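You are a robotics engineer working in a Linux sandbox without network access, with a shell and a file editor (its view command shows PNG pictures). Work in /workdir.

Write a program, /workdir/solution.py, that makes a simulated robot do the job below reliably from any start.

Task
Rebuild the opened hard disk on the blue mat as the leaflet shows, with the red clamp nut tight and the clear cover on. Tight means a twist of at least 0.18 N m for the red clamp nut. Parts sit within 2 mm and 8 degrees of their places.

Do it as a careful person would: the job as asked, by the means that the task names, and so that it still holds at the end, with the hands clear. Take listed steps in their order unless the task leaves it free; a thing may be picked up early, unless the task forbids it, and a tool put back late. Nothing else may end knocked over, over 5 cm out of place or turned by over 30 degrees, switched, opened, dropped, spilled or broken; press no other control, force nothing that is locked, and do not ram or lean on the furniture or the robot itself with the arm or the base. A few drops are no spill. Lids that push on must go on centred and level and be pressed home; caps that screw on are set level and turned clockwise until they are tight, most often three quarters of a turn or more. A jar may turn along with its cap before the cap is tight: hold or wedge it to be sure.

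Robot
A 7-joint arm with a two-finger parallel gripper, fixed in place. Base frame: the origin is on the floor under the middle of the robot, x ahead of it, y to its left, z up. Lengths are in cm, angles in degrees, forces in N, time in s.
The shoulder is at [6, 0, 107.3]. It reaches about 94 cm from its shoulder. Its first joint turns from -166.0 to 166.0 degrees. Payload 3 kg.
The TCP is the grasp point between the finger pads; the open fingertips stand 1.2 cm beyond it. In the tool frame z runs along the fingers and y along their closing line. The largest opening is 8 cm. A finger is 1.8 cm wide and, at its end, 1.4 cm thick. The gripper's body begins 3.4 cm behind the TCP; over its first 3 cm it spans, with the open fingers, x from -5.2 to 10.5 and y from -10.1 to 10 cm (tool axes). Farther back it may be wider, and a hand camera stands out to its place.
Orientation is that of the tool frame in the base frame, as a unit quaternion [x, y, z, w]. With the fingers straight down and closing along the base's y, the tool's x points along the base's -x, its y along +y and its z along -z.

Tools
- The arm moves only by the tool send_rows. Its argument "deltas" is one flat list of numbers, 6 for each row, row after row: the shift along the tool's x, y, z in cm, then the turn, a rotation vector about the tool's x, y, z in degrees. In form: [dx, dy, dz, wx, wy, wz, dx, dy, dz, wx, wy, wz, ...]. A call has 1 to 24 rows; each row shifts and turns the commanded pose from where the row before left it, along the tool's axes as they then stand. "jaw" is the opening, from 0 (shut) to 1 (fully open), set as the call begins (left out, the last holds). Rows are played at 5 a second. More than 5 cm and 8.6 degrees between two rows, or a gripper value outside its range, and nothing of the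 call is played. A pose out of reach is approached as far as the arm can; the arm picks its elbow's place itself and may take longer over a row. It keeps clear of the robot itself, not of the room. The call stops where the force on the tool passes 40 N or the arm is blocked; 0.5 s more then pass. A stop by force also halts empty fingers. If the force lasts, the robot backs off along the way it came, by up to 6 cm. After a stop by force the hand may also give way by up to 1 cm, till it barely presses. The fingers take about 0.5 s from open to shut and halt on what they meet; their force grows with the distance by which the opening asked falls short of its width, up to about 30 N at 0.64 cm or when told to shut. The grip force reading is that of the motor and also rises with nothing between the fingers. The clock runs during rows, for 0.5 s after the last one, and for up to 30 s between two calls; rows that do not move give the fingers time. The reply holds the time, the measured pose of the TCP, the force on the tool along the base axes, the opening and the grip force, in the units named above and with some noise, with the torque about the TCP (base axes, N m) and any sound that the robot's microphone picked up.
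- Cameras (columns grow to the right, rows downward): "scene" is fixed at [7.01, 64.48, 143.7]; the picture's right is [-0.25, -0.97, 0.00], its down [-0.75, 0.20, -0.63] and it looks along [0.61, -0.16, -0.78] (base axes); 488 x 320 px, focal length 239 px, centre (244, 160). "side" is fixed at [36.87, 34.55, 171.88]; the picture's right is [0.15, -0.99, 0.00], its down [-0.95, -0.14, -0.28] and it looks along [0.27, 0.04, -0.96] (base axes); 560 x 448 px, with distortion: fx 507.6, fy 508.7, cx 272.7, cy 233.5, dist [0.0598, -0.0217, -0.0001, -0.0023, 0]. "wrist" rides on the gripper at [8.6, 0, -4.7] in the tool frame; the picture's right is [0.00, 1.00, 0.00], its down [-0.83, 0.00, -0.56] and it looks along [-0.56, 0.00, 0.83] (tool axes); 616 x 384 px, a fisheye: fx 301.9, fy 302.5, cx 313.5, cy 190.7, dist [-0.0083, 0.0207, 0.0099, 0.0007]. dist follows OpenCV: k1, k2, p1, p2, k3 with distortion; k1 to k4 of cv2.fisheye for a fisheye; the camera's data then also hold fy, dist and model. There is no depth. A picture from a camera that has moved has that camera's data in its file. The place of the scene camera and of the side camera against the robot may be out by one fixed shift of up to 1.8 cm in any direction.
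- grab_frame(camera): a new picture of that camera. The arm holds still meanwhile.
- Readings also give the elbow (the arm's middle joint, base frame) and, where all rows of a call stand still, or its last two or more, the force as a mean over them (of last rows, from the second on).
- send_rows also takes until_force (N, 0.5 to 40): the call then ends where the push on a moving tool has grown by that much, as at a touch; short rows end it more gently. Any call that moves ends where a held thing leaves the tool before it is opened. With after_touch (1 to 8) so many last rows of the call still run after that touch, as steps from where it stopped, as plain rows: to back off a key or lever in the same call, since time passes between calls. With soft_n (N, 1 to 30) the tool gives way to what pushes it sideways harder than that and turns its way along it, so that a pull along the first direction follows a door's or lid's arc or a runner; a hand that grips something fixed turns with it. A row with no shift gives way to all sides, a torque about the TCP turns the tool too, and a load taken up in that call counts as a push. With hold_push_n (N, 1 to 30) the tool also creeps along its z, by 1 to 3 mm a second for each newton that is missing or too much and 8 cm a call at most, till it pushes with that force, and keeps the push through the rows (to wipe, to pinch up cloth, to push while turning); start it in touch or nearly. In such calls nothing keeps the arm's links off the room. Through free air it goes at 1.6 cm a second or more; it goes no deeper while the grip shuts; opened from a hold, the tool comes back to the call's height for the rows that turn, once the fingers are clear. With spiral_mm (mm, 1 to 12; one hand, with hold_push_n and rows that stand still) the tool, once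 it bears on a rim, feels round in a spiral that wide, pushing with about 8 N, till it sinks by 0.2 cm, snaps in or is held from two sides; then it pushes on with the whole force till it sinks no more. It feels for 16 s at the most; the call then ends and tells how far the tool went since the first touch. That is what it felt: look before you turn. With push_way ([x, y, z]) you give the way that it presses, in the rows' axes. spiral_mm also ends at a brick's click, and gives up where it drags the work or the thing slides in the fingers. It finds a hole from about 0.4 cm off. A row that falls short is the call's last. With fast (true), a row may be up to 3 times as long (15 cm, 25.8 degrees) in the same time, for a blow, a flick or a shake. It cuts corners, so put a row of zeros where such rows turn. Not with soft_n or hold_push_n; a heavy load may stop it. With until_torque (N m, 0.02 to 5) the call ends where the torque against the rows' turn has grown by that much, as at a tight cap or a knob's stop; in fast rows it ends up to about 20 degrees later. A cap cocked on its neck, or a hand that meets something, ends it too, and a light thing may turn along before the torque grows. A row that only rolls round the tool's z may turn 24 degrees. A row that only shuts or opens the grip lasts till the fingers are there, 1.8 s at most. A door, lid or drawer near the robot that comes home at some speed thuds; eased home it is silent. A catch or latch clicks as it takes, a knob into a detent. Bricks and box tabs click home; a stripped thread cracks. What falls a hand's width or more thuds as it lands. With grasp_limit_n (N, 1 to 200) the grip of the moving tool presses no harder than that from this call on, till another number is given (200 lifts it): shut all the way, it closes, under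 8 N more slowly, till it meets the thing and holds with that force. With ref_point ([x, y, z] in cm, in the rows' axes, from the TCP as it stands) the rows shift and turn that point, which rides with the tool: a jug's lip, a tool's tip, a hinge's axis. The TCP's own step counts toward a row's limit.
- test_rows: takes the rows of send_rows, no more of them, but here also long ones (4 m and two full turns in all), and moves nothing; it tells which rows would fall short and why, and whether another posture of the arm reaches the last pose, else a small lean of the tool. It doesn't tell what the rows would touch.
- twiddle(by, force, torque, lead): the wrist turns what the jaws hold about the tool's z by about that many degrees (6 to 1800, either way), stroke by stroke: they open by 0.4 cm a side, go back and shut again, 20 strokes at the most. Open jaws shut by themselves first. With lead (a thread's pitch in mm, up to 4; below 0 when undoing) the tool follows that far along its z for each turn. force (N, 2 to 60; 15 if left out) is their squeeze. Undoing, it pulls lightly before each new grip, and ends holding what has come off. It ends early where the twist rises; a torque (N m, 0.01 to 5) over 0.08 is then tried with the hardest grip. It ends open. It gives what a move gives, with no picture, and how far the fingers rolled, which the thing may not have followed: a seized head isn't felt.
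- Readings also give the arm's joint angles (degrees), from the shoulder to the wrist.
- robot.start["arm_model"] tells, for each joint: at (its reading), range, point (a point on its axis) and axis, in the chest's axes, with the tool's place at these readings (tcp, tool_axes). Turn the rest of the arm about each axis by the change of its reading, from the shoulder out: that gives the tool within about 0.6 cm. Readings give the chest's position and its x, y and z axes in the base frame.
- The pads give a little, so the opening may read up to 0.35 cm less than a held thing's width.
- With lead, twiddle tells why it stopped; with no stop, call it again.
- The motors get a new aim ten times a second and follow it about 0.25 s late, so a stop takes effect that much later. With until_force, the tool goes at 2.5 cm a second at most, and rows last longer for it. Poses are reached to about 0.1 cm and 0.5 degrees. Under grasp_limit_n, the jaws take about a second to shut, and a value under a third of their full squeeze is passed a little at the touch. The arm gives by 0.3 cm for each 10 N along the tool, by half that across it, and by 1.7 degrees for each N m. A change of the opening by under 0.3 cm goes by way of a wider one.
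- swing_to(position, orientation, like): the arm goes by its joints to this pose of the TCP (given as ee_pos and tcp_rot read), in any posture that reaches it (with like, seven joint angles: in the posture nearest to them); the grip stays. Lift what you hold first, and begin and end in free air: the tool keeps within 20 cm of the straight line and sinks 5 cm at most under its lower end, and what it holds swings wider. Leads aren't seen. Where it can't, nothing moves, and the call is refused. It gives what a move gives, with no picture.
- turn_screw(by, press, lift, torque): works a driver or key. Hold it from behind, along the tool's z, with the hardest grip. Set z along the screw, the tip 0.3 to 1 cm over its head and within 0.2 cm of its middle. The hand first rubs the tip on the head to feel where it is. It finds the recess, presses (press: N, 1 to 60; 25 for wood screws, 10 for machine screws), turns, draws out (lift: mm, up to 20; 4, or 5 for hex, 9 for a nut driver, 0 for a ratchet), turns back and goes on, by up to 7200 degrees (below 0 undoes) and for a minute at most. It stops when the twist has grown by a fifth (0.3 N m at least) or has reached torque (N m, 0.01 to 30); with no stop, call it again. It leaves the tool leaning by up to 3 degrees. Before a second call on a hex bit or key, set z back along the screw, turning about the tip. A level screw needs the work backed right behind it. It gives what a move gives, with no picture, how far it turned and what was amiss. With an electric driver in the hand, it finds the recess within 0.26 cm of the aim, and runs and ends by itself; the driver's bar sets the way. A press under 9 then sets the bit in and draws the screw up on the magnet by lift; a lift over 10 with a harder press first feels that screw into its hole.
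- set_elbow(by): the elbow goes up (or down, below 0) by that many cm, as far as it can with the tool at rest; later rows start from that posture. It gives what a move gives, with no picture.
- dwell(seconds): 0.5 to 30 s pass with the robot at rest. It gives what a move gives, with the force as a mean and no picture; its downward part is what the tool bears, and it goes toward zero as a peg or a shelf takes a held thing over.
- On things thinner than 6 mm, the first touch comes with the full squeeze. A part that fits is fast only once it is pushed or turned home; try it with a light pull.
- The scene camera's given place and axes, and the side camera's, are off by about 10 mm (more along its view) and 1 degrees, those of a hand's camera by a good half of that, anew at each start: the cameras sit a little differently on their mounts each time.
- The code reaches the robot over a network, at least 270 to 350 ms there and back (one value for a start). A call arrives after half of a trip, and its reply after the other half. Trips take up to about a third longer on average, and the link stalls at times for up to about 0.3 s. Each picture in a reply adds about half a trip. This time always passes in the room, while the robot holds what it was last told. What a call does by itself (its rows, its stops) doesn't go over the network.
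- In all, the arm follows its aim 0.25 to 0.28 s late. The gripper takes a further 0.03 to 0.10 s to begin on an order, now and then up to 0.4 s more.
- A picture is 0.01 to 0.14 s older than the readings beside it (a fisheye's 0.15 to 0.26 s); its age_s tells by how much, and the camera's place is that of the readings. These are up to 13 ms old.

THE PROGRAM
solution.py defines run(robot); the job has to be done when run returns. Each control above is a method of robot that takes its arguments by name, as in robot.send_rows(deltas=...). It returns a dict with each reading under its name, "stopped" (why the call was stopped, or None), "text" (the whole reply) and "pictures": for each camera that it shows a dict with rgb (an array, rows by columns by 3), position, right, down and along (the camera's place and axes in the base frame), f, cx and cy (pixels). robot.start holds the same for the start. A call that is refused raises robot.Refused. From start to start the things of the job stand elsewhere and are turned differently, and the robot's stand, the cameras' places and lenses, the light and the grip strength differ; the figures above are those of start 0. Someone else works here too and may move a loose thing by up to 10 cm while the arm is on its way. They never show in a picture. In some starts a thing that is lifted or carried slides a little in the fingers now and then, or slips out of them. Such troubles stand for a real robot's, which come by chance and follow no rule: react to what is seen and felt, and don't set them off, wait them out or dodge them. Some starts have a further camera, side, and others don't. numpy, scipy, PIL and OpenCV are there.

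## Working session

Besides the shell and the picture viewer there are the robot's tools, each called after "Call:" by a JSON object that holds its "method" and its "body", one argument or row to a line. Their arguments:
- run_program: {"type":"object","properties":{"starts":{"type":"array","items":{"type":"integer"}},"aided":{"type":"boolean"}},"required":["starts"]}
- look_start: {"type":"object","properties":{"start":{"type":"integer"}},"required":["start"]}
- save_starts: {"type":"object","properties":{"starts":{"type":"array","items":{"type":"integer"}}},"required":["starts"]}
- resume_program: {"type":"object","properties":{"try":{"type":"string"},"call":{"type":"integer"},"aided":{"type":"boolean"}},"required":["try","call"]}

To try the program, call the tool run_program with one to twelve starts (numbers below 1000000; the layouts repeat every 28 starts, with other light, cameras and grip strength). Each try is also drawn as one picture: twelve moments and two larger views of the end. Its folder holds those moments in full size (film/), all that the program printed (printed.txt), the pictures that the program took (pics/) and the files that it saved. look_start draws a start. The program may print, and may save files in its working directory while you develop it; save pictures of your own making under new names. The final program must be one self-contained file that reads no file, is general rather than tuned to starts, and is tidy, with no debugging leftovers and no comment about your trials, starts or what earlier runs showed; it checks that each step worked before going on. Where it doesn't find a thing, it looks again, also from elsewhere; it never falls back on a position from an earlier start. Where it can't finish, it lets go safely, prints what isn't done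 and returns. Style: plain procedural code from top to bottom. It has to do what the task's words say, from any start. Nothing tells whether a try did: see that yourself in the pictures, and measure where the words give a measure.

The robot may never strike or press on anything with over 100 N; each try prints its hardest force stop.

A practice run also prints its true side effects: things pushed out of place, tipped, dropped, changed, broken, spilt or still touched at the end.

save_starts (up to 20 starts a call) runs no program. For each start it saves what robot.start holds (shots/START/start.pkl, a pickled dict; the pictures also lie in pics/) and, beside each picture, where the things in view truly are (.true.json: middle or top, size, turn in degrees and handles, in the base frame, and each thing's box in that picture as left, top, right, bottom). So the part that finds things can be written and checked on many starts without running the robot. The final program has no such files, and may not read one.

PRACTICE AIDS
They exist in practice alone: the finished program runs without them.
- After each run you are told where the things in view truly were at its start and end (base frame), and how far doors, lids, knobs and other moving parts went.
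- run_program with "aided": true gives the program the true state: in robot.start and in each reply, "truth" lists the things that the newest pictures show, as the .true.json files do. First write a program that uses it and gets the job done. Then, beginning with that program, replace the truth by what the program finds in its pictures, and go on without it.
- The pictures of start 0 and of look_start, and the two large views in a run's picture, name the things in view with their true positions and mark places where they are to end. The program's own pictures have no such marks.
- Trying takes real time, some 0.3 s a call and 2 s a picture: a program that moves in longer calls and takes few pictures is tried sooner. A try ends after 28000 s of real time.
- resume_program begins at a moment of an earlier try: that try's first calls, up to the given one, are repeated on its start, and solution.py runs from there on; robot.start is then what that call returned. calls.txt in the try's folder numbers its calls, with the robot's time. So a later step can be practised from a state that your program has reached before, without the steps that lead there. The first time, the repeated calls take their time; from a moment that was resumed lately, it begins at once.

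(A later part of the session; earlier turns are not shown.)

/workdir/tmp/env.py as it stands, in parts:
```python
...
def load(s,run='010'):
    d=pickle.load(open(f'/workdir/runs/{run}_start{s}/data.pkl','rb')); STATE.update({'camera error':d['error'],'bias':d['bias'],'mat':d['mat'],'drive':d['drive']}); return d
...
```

Call:
{"method": "run_program", "body": {
  "starts": [239,211,183,233,205,177],
  "aided": true
}}

```text
start 239: the program ran to its end; ended at 685 s after 499 calls; force stops 0; side effects: none; picture: runs/033_start239/film.png
truly, at the start (base frame, cm): platter middle [47.1, 50.2, 77.3], turned -45.0 degrees; spacer ring middle [49.9, 37.7, 77.2], turned -40.0 degrees; platter middle [40.3, 43.6, 77.3], turned -45.0 degrees; spacer ring middle [46.0, 33.2, 77.2], turned -40.0 degrees; platter middle [33.5, 36.9, 77.3], turned -45.0 degrees; orange head ramp middle [52.9, 17.8, 75.9], turned 177.0 degrees; silver magnet yoke middle [62.4, 12.9, 77.1], turned -49.0 degrees; head stack middle [71.3, 22.1, 75.9], turned -134.0 degrees; blue magnet yoke middle [65.2, 9.7, 76.9], turned -49.0 degrees; white air filter middle [67.5, 36.2, 76.0], turned 17.0 degrees; clear service cover middle [83.1, 16.2, 77.3], turned -138.0 degrees; red clamp nut middle [42.2, 28.7, 77.4], turned -40.0 degrees; parts board middle [66.2, 8.5, 76.4], turned -49.0 degrees; ring board middle [46.0, 33.2, 76.2], turned -40.0 degrees; platter board middle [40.3, 43.6, 76.4], turned -45.0 degrees
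truly, at the end (base frame, cm): platter middle [47.4, 50.2, 77.3], turned -44.0 degrees; spacer ring middle [49.9, 37.7, 77.2], turned -40.0 degrees; platter middle [41.0, 43.3, 77.3], turned -43.0 degrees; spacer ring middle [46.0, 33.2, 77.2], turned -40.0 degrees; platter middle [34.4, 36.3, 77.3], turned -52.0 degrees; orange head ramp middle [52.9, 17.8, 75.9], turned 177.0 degrees; silver magnet yoke middle [62.4, 12.9, 77.1], turned -49.0 degrees; head stack middle [71.3, 22.1, 75.9], turned -134.0 degrees; blue magnet yoke middle [65.2, 9.7, 76.9], turned -49.0 degrees; white air filter middle [67.5, 36.2, 76.0], turned 17.0 degrees; clear service cover middle [83.1, 16.2, 77.3], turned -138.0 degrees; red clamp nut middle [42.2, 28.7, 77.4], turned -40.0 degrees; platter board middle [40.9, 43.3, 76.4], turned -43.0 degrees; ring board middle [46.0, 33.2, 76.2], turned -40.0 degrees; purple cache battery middle [23.0, 49.9, 77.3], turned -57.0 degrees; orange boot stick middle [30.6, 59.0, 78.2], turned -45.0 degrees
STUCK 21 depth 0.01 yaw 0->26 gap 3.91 off [-0.06 1.14 1.19] tilt 0 | 0.2 F-0 o0.87
limit 10 bad 1 of 123

start 211: the program ran to its end; ended at 679 s after 541 calls; force stops 0; side effects: none; picture: runs/033_start211/film.png
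truly, at the start (base frame, cm): platter middle [47.1, 50.2, 77.3], turned -45.0 degrees; spacer ring middle [49.9, 37.7, 77.2], turned -40.0 degrees; platter middle [40.3, 43.6, 77.3], turned -45.0 degrees; spacer ring middle [46.0, 33.2, 77.2], turned -40.0 degrees; platter middle [33.5, 36.9, 77.3], turned -45.0 degrees; orange head ramp middle [52.9, 17.8, 75.9], turned 177.0 degrees; silver magnet yoke middle [62.4, 12.9, 77.1], turned -49.0 degrees; head stack middle [71.3, 22.1, 75.9], turned -134.0 degrees; blue magnet yoke middle [65.2, 9.7, 76.9], turned -49.0 degrees; white air filter middle [67.5, 36.2, 76.0], turned 17.0 degrees; clear service cover middle [83.1, 16.2, 77.3], turned -138.0 degrees; red clamp nut middle [42.2, 28.7, 77.4], turned -40.0 degrees; ring board middle [46.0, 33.2, 76.2], turned -40.0 degrees; platter board middle [40.3, 43.6, 76.4], turned -45.0 degrees; parts board middle [66.2, 8.5, 76.4], turned -49.0 degrees; purple cache battery middle [23.0, 49.9, 77.3], turned -57.0 degrees
truly, at the end (base frame, cm): platter middle [43.6, 48.0, 77.3], turned -52.0 degrees; spacer ring middle [49.9, 37.7, 77.2], turned -40.0 degrees; platter middle [35.8, 42.4, 77.3], turned -46.0 degrees; spacer ring middle [46.0, 33.2, 77.2], turned -40.0 degrees; platter middle [28.0, 36.9, 77.3], turned -43.0 degrees; orange head ramp middle [52.9, 17.8, 75.9], turned 177.0 degrees; silver magnet yoke middle [62.4, 12.9, 77.1], turned -49.0 degrees; head stack middle [71.3, 22.1, 75.9], turned -134.0 degrees; blue magnet yoke middle [65.2, 9.7, 76.9], turned -49.0 degrees; white air filter middle [67.5, 36.2, 76.0], turned 17.0 degrees; clear service cover middle [83.1, 16.2, 77.3], turned -138.0 degrees; red clamp nut middle [42.2, 28.7, 77.4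], turned -40.0 degrees; platter board middle [35.8, 42.4, 76.4], turned -55.0 degrees; purple cache battery middle [23.0, 49.9, 77.3], turned -57.0 degrees; ring board middle [46.0, 33.2, 76.2], turned -40.0 degrees; black fan middle [17.3, 55.5, 78.2], turned -35.0 degrees
STUCK 41 depth 0.56 yaw 7->7 gap 6.30 off [0.07 0.85 0.64] tilt 0 | 0.2 F1 o0.74 | 0.3 F0 o0.49
STUCK 106 depth 0.55 yaw 17->17 gap 6.34 off [-0.09 0.82 0.64] tilt 1 | 0.2 F1 o0.83 | 0.3 F0 o0.54
limit 200 bad 2 of 131

start 183: the program ran to its end; ended at 684 s after 548 calls; force stops 3, the hardest at 40 N; side effects: none; picture: runs/033_start183/film.png
truly, at the start (base frame, cm): platter middle [47.1, 50.2, 77.3], turned -45.0 degrees; spacer ring middle [49.9, 37.7, 77.2], turned -40.0 degrees; platter middle [40.3, 43.6, 77.3], turned -45.0 degrees; spacer ring middle [46.0, 33.2, 77.2], turned -40.0 degrees; platter middle [33.5, 36.9, 77.3], turned -45.0 degrees; orange head ramp middle [52.9, 17.8, 75.9], turned 177.0 degrees; silver magnet yoke middle [62.4, 12.9, 77.1], turned -49.0 degrees; head stack middle [71.3, 22.1, 75.9], turned -134.0 degrees; blue magnet yoke middle [65.2, 9.7, 76.9], turned -49.0 degrees; white air filter middle [67.5, 36.2, 76.0], turned 17.0 degrees; clear service cover middle [83.1, 16.2, 77.3], turned -138.0 degrees; red clamp nut middle [42.2, 28.7, 77.4], turned -40.0 degrees; ring board middle [46.0, 33.2, 76.2], turned -40.0 degrees; platter board middle [40.3, 43.6, 76.4], turned -45.0 degrees; purple cache battery middle [23.0, 49.9, 77.3], turned -57.0 degrees; orange boot stick middle [30.6, 59.0, 78.2], turned -45.0 degrees
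truly, at the end (base frame, cm): platter middle [50.6, 50.8, 77.3], turned -57.0 degrees; spacer ring middle [49.9, 37.7, 77.2], turned -40.0 degrees; platter middle [43.4, 44.7, 77.3], turned -47.0 degrees; spacer ring middle [46.0, 33.2, 77.2], turned -40.0 degrees; platter middle [30.7, 41.2, 75.7], turned -138.0 degrees; orange head ramp middle [52.9, 17.8, 75.9], turned 177.0 degrees; silver magnet yoke middle [62.4, 12.9, 77.1], turned -49.0 degrees; head stack middle [71.3, 22.1, 75.9], turned -134.0 degrees; blue magnet yoke middle [65.2, 9.7, 76.9], turned -49.0 degrees; white air filter middle [67.5, 36.2, 76.0], turned 17.0 degrees; clear service cover middle [83.1, 16.2, 77.3], turned -138.0 degrees; red clamp nut middle [42.2, 28.7, 77.4], turned -40.0 degrees; purple cache battery middle [23.0, 49.9, 77.3], turned -57.0 degrees; platter board middle [43.4, 44.6, 76.4], turned -49.0 degrees; ring board middle [46.0, 33.2, 76.2], turned -40.0 degrees; orange boot stick middle [30.6, 59.0, 78.2], turned -45.0 degrees
STUCK 6 depth 0.62 yaw 30->1 gap 6.29 off [0.09 -0.85 0.60] tilt 1 | 0.2 F-0 o-0.45
STUCK 47 depth 0.61 yaw 16->16 gap 6.31 off [-0.02 0.83 0.60] tilt 1 | 0.2 F2 o0.92 | 0.3 F2 o0.91 | 0.4 F2 o0.60
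STUCK 49 depth -0.63 yaw 10->6 gap 0.09 off [-0.01 -1.93 1.21] tilt 40 | 0.2 F-0 o-1.51
STUCK 50 depth -0.34 yaw 5->29 gap 0.09 off [-2.22 1.45 3.09] tilt 173 | 0.2 F6 o1.35 | 0.3 F12 o1.14
limit 200 bad 4 of 130

start 233: the program ran to its end; ended at 805 s after 378 calls; force stops 1, the hardest at 42 N; side effects: none; picture: runs/033_start233/film.png
truly, at the start (base frame, cm): platter middle [17.4, 64.5, 77.3], turned 0.0 degrees; spacer ring middle [27.6, 56.6, 77.2], turned 7.0 degrees; platter middle [17.3, 55.0, 77.3], turned 0.0 degrees; spacer ring middle [28.3, 50.7, 77.2], turned 7.0 degrees; platter middle [17.3, 45.5, 77.3], turned 0.0 degrees; orange head ramp middle [37.5, 43.9, 75.9], turned -18.0 degrees; silver magnet yoke middle [51.0, 44.7, 77.1], turned 9.0 degrees; head stack middle [56.6, 38.2, 76.0], turned -52.0 degrees; blue magnet yoke middle [55.1, 45.4, 76.9], turned 9.0 degrees; white air filter middle [30.2, 74.1, 76.0], turned -75.0 degrees; clear service cover middle [63.5, 64.5, 77.3], turned -160.0 degrees; red clamp nut middle [28.9, 44.9, 77.4], turned 7.0 degrees; ring board middle [28.3, 50.7, 76.2], turned 7.0 degrees; platter board middle [17.3, 55.0, 76.4], turned 0.0 degrees; purple cache battery middle [1.0, 46.5, 77.3], turned -12.0 degrees; parts board middle [56.7, 45.7, 76.4], turned 9.0 degrees
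truly, at the end (base frame, cm): platter middle [18.5, 67.0, 77.3], turned 9.0 degrees; spacer ring middle [29.5, 49.1, 77.2], turned -19.0 degrees; platter middle [20.2, 57.7, 77.3], turned 10.0 degrees; spacer ring middle [33.6, 49.0, 75.4], turned -30.0 degrees; platter middle [25.0, 43.7, 75.9], turned -44.0 degrees; orange head ramp middle [38.6, 44.1, 75.9], turned 2.0 degrees; silver magnet yoke middle [51.0, 44.7, 77.1], turned 9.0 degrees; head stack middle [56.6, 38.2, 76.0], turned -52.0 degrees; blue magnet yoke middle [55.1, 45.4, 76.9], turned 9.0 degrees; white air filter middle [30.2, 74.1, 76.0], turned -75.0 degrees; clear service cover middle [63.5, 64.5, 77.3], turned -160.0 degrees; red clamp nut middle [30.7, 37.4, 77.4], turned 8.0 degrees; ring board middle [30.1, 43.1, 76.2], turned 7.0 degrees; platter board middle [20.2, 57.8, 76.4], turned 10.0 degrees; purple cache battery middle [1.0, 46.5, 77.3], turned -12.0 degrees; orange boot stick middle [-0.1, 58.4, 78.2], turned 0.0 degrees
STUCK 21 depth 0.04 yaw 24->1 gap 2.35 off [-0.04 -1.64 1.17] tilt 26 | 0.2 F-1 o-1.30
STUCK 22 depth 0.54 yaw 1->27 gap 3.16 off [0.16 -2.91 1.33] tilt 25 | 0.2 F-0 o-2.55
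STUCK 23 depth -0.03 yaw 21->18 gap 2.51 off [0.52 -1.93 1.75] tilt 20 | 0.2 F-0 o-1.85 | 0.3 F-0 o-1.57
STUCK 24 depth 0.05 yaw 16->13 gap 2.76 off [1.24 -2.59 1.63] tilt 15 | 0.2 F-1 o-2.34
STUCK 25 depth 0.26 yaw 12->0 gap 0.01 off [2.08 3.13 2.41] tilt 0 | 0.2 F1 o2.73
STUCK 26 depth 0.35 yaw 27->12 gap 0.00 off [0.46 1.37 2.34] tilt 0 | 0.2 F0 o1.06
limit 10 bad 6 of 87

start 205: the program ran to its end; ended at 589 s after 500 calls; force stops 0; side effects: disk rest a is still touched; picture: runs/033_start205/film.png
truly, at the start (base frame, cm): platter middle [17.4, 64.5, 77.3], turned 0.0 degrees; spacer ring middle [27.6, 56.6, 77.2], turned 7.0 degrees; platter middle [17.3, 55.0, 77.3], turned 0.0 degrees; spacer ring middle [28.3, 50.7, 77.2], turned 7.0 degrees; platter middle [17.3, 45.5, 77.3], turned 0.0 degrees; orange head ramp middle [37.5, 43.9, 75.9], turned -18.0 degrees; silver magnet yoke middle [51.0, 44.7, 77.1], turned 9.0 degrees; head stack middle [56.6, 38.2, 76.0], turned -52.0 degrees; blue magnet yoke middle [55.1, 45.4, 76.9], turned 9.0 degrees; white air filter middle [30.2, 74.1, 76.0], turned -75.0 degrees; clear service cover middle [63.5, 64.5, 77.3], turned -160.0 degrees; red clamp nut middle [28.9, 44.9, 77.4], turned 7.0 degrees; black fan middle [-7.0, 46.5, 78.2], turned 10.0 degrees; purple cache battery middle [1.0, 46.5, 77.3], turned -12.0 degrees; red controller card middle [-7.0, 63.0, 79.0], turned 0.0 degrees; orange boot stick middle [-0.1, 58.4, 78.2], turned 0.0 degrees
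truly, at the end (base frame, cm): platter middle [18.3, 66.1, 77.3], turned 11.0 degrees; spacer ring middle [28.1, 56.9, 77.2], turned 13.0 degrees; platter middle [20.6, 56.9, 77.3], turned 7.0 degrees; spacer ring middle [29.6, 51.2, 77.2], turned 7.0 degrees; platter middle [21.9, 47.5, 77.4], turned -21.0 degrees; orange head ramp middle [37.5, 43.9, 75.9], turned -18.0 degrees; silver magnet yoke middle [51.0, 44.7, 77.1], turned 9.0 degrees; head stack middle [56.6, 38.2, 76.0], turned -52.0 degrees; blue magnet yoke middle [55.1, 45.4, 76.9], turned 9.0 degrees; white air filter middle [30.2, 74.1, 76.0], turned -75.0 degrees; clear service cover middle [63.5, 64.5, 77.3], turned -160.0 degrees; red clamp nut middle [30.7, 45.5, 77.4], turned 11.0 degrees; ring board middle [29.5, 51.2, 76.2], turned 13.0 degrees; platter board middle [20.5, 56.9, 76.4], turned 12.0 degrees; purple cache battery middle [1.0, 46.5, 77.3], turned -12.0 degrees; orange boot stick middle [-0.1, 58.4, 78.2], turned 0.0 degrees
STUCK 122 depth 0.60 yaw 8->8 gap 6.31 off [0.09 0.90 0.61] tilt 0 | 0.2 F1 o0.91 | 0.3 F2 o0.97 | 0.4 F2 o0.84 KEPT
limit 200 bad 1 of 122

start 177: the program ran to its end; ended at 124 s after 96 calls; force stops 0; side effects: disk rest a is still touched; disk platter is still touched; picture: runs/033_start177/film.png
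truly, at the start (base frame, cm): platter middle [17.4, 64.5, 77.3], turned 0.0 degrees; spacer ring middle [27.6, 56.6, 77.2], turned 7.0 degrees; platter middle [17.3, 55.0, 77.3], turned 0.0 degrees; spacer ring middle [28.3, 50.7, 77.2], turned 7.0 degrees; platter middle [17.3, 45.5, 77.3], turned 0.0 degrees; orange head ramp middle [37.5, 43.9, 75.9], turned -18.0 degrees; silver magnet yoke middle [51.0, 44.7, 77.1], turned 9.0 degrees; head stack middle [56.6, 38.2, 76.0], turned -52.0 degrees; blue magnet yoke middle [55.1, 45.4, 76.9], turned 9.0 degrees; white air filter middle [30.2, 74.1, 76.0], turned -75.0 degrees; clear service cover middle [63.5, 64.5, 77.3], turned -160.0 degrees; red clamp nut middle [28.9, 44.9, 77.4], turned 7.0 degrees; parts board middle [56.7, 45.7, 76.4], turned 9.0 degrees
truly, at the end (base frame, cm): platter middle [17.0, 64.0, 77.2], turned -3.0 degrees; spacer ring middle [27.6, 56.6, 77.2], turned 7.0 degrees; platter middle [16.5, 54.5, 77.2], turned -3.0 degrees; spacer ring middle [28.3, 50.7, 77.2], turned 7.0 degrees; platter middle [15.2, 44.8, 77.4], turned -1.0 degrees; orange head ramp middle [37.5, 43.9, 75.9], turned -18.0 degrees; silver magnet yoke middle [51.0, 44.7, 77.1], turned 9.0 degrees; head stack middle [56.6, 38.2, 76.0], turned -52.0 degrees; blue magnet yoke middle [55.1, 45.4, 76.9], turned 9.0 degrees; white air filter middle [30.2, 74.1, 76.0], turned -75.0 degrees; clear service cover middle [63.5, 64.5, 77.3], turned -160.0 degrees; red clamp nut middle [28.9, 44.9, 77.4], turned 7.0 degrees; platter board middle [16.4, 54.5, 76.4], turned -4.0 degrees; ring board middle [28.3, 50.7, 76.2], turned 7.0 degrees; purple cache battery middle [1.0, 46.5, 77.3], turned -12.0 degrees; orange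 boot stick middle [-0.1, 58.4, 78.2], turned 0.0 degrees
STUCK 21 depth 0.64 yaw 18->18 gap 6.34 off [-0.01 0.85 0.58] tilt 1 | 0.2 F3 o0.85 | 0.3 F1 o1.00 | 0.4 F5 o0.98 KEPT
limit 200 bad 1 of 21
```

```bash
cd /workdir; python3 - <<'EOF'
import pickle,glob,numpy as np
A=[]
for f in sorted(glob.glob('runs/033_*/rows.pkl')):
    r=np.array(pickle.load(open(f,'rb')),float); r=r[np.abs(r[:,8])<0.25]; A.append(r)
A=np.vstack(A)
for lim in (200,10):
    a=A[A[:,0]==lim]; print('limit',lim)
    for lo in np.arange(0,0.9,0.05):
        m=(a[:,1]>=lo)&(a[:,1]<lo+0.05); b=a[m]
        if len(b): print('%.2f n %3d stuck %d gap %.2f..%.2f med %.2f'%(lo,len(b),(b[:,10]*(b[:,4]>6)).sum(),b[:,4].min(),b[:,4].max(),np.median(b[:,4])))
EOF
grep -h "platter: \(gripped\|plan\)" runs/030_*/log.txt | awk '/plan/{printf "%s ", $8} /gripped/{print $9}' | sort | tr '\n' ';'; python3 -c "
import pickle,glob
for f in sorted(glob.glob('/workdir/runs/030_*/data.pkl')): print(pickle.load(open(f,'rb'))['state']['bias'].round(2), end=' ')"
```

```text
limit 200
0.10 n   3 stuck 0 gap 6.29..6.36 med 6.29
0.15 n   9 stuck 0 gap 6.25..6.38 med 6.29
0.20 n  15 stuck 0 gap 6.22..6.39 med 6.34
0.25 n  33 stuck 0 gap 6.27..6.40 med 6.35
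0.30 n  16 stuck 0 gap 6.29..6.40 med 6.34
0.35 n  14 stuck 0 gap 6.25..6.38 med 6.36
0.40 n  21 stuck 0 gap 6.29..6.38 med 6.35
0.45 n  27 stuck 0 gap 6.27..6.39 med 6.32
0.50 n  33 stuck 1 gap 6.27..6.41 med 6.35
0.55 n  18 stuck 2 gap 6.26..6.37 med 6.32
0.60 n  27 stuck 3 gap 6.25..6.39 med 6.34
0.65 n  21 stuck 0 gap 6.29..6.41 med 6.35
0.70 n  38 stuck 0 gap 6.25..6.41 med 6.34
0.75 n  17 stuck 0 gap 6.26..6.39 med 6.35
0.80 n  17 stuck 0 gap 6.27..6.39 med 6.35
0.85 n  13 stuck 0 gap 6.29..6.40 med 6.36
limit 10
0.00 n   2 stuck 0 gap 2.35..3.91 med 3.13
0.05 n   4 stuck 0 gap 6.32..6.43 med 6.35
0.10 n   4 stuck 0 gap 6.33..6.45 med 6.36
0.15 n  10 stuck 0 gap 6.32..6.46 med 6.42
0.20 n  11 stuck 0 gap 6.31..6.45 med 6.41
0.25 n   9 stuck 0 gap 6.33..6.45 med 6.40
0.30 n  12 stuck 0 gap 6.33..6.44 med 6.41
0.35 n   9 stuck 0 gap 6.33..6.46 med 6.42
0.40 n   9 stuck 0 gap 6.41..6.44 med 6.43
0.45 n  12 stuck 0 gap 6.35..6.43 med 6.41
0.50 n  11 stuck 0 gap 6.30..6.46 med 6.40
0.55 n  13 stuck 0 gap 6.35..6.46 med 6.43
0.60 n   6 stuck 0 gap 6.39..6.43 med 6.42
0.65 n  12 stuck 0 gap 6.31..6.45 med 6.41
0.70 n  11 stuck 0 gap 6.33..6.47 med 6.39
0.75 n   9 stuck 0 gap 6.34..6.46 med 6.38
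0.80 n   2 stuck 0 gap 6.33..6.42 med 6.38
0.85 n   1 stuck 0 gap 6.44..6.44 med 6.44
1.1(1.0 -0.08];1.1(1.0 -0.08];1.1(1.0 -0.11];1.1(1.0 -0.11];1.1(1.0 -0.13];1.1(1.0 -0.20];1.7(1.0 -0.06];1.7(1.0 -0.07];1.7(1.0 -0.08];1.7(1.0 -0.09];1.7(1.0 -0.11];1.7(1.0 -0.13];1.7(1.0 -0.17];1.7(1.0 -0.20];2.7(0.0 -0.07];2.7(0.0 -0.07];2.7(0.0 -0.20];2.7(0.8 -0.18];2.8(0.0 -0.11];2.8(0.0 -0.12];2.8(0.0 -0.14];2.8(0.0 -0.14];2.8(0.0 -0.19];2.8(0.8 -0.13];[-0.05  0.05 -0.02] [ 0.07  0.02 -0.05] [ 0.08  0.01 -0.04] [ 0.04  0.08 -0.09] [ 0.07  0.01 -0.02] [ 0.08 -0.02 -0.05] [-0.06  0.06 -0.11] [ 0.04  0.06 -0.04] 
```

```bash
cd /workdir; ls; ls src; wc -l src/*.py; cat build.sh; cat tmp/ed.py; cat tmp/lg.sh
```

```text
build.sh
pics
runs
shots
solution.py
src
start0
tmp
a_core.py
b_see.py
c_models.py
d_move.py
e_find.py
f_plan.py
g_do.py
x_collect.py
x_debug.py
x_drop.py
x_insert.py
x_retreat.py
x_stick.py
x_survey.py
  109 src/a_core.py
  249 src/b_see.py
  148 src/c_models.py
  236 src/d_move.py
  111 src/e_find.py
  171 src/f_plan.py
  323 src/g_do.py
   28 src/x_collect.py
   55 src/x_debug.py
   23 src/x_drop.py
   20 src/x_insert.py
   15 src/x_retreat.py
   29 src/x_stick.py
   17 src/x_survey.py
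 1534 total
#!/bin/sh
cd /workdir; cat src/[a-p]_*.py $1 > solution.py; python3 -c "import ast;ast.parse(open('/workdir/solution.py').read())" && wc -l solution.py
def sub(f,a,b):
    f='/workdir/src/'+f; s=open(f).read(); assert s.count(a)==1,(f,a,s.count(a)); open(f,'w').write(s.replace(a,b))
def between(f,a,b,new):
    f='/workdir/src/'+f; s=open(f).read(); i=s.index(a); j=s.index(b,i+1) if b else len(s); open(f,'w').write(s[:i]+new+s[j:])
#!/usr/bin/env python3
import sys,re
W=int(sys.argv[2]) if len(sys.argv)>2 else 170
for l in open(f'/workdir/runs/{sys.argv[1]}/log.txt'):
    l=l.rstrip()
    if 'twiddle' in l and 'rose to' in l or ': lost' in l and '--' not in sys.argv or re.search(r': (hover q 0\.[4-9]|inspected q 0\.[5-9].\*(0\.[7-9]|1)\S* d \[-?0\.[01]. -?0\.[01]. -?0\.[01].\]|seated q 0\.[4-9].\*(0\.[6-9]|1)\S* d \[-?0\.0. -?0\.0. -?0\.0.\] r \[-?[012] -?[012] -?[0-3]\]|gripped|lowered \[.*\] -?0\.[01]. |short .*|(seated|inspected) q 0\.[3-9].\*(0\.[6-9]|1)\S* d \[-?0\.0. -?0\.0. -?0\.0.\] r \[-?[012] -?[012] -?[0-3]\]|plan .* fit |twiddle .*900|found 12)',l): continue
    m=re.search(r'carried still (\S+) slid (\S+) .*TRUE \[(\S+) (\S+) (\S+)\] tilt (\S+)',l)
    if m and float(m[2])<float(m[1])+0.12 and abs(float(m[3]))<0.2 and float(m[5])<0.05 and abs(float(m[6]))<3: continue
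    if l.startswith('   #') and 'FORCE' in l: continue
    l=re.sub(r' gap .*','',re.sub(r' F \[.*','',l)).replace('send_rows stopped in','')
    print(re.sub('fingers rolled.*torque asked for','TIGHT',l)[:W])
```

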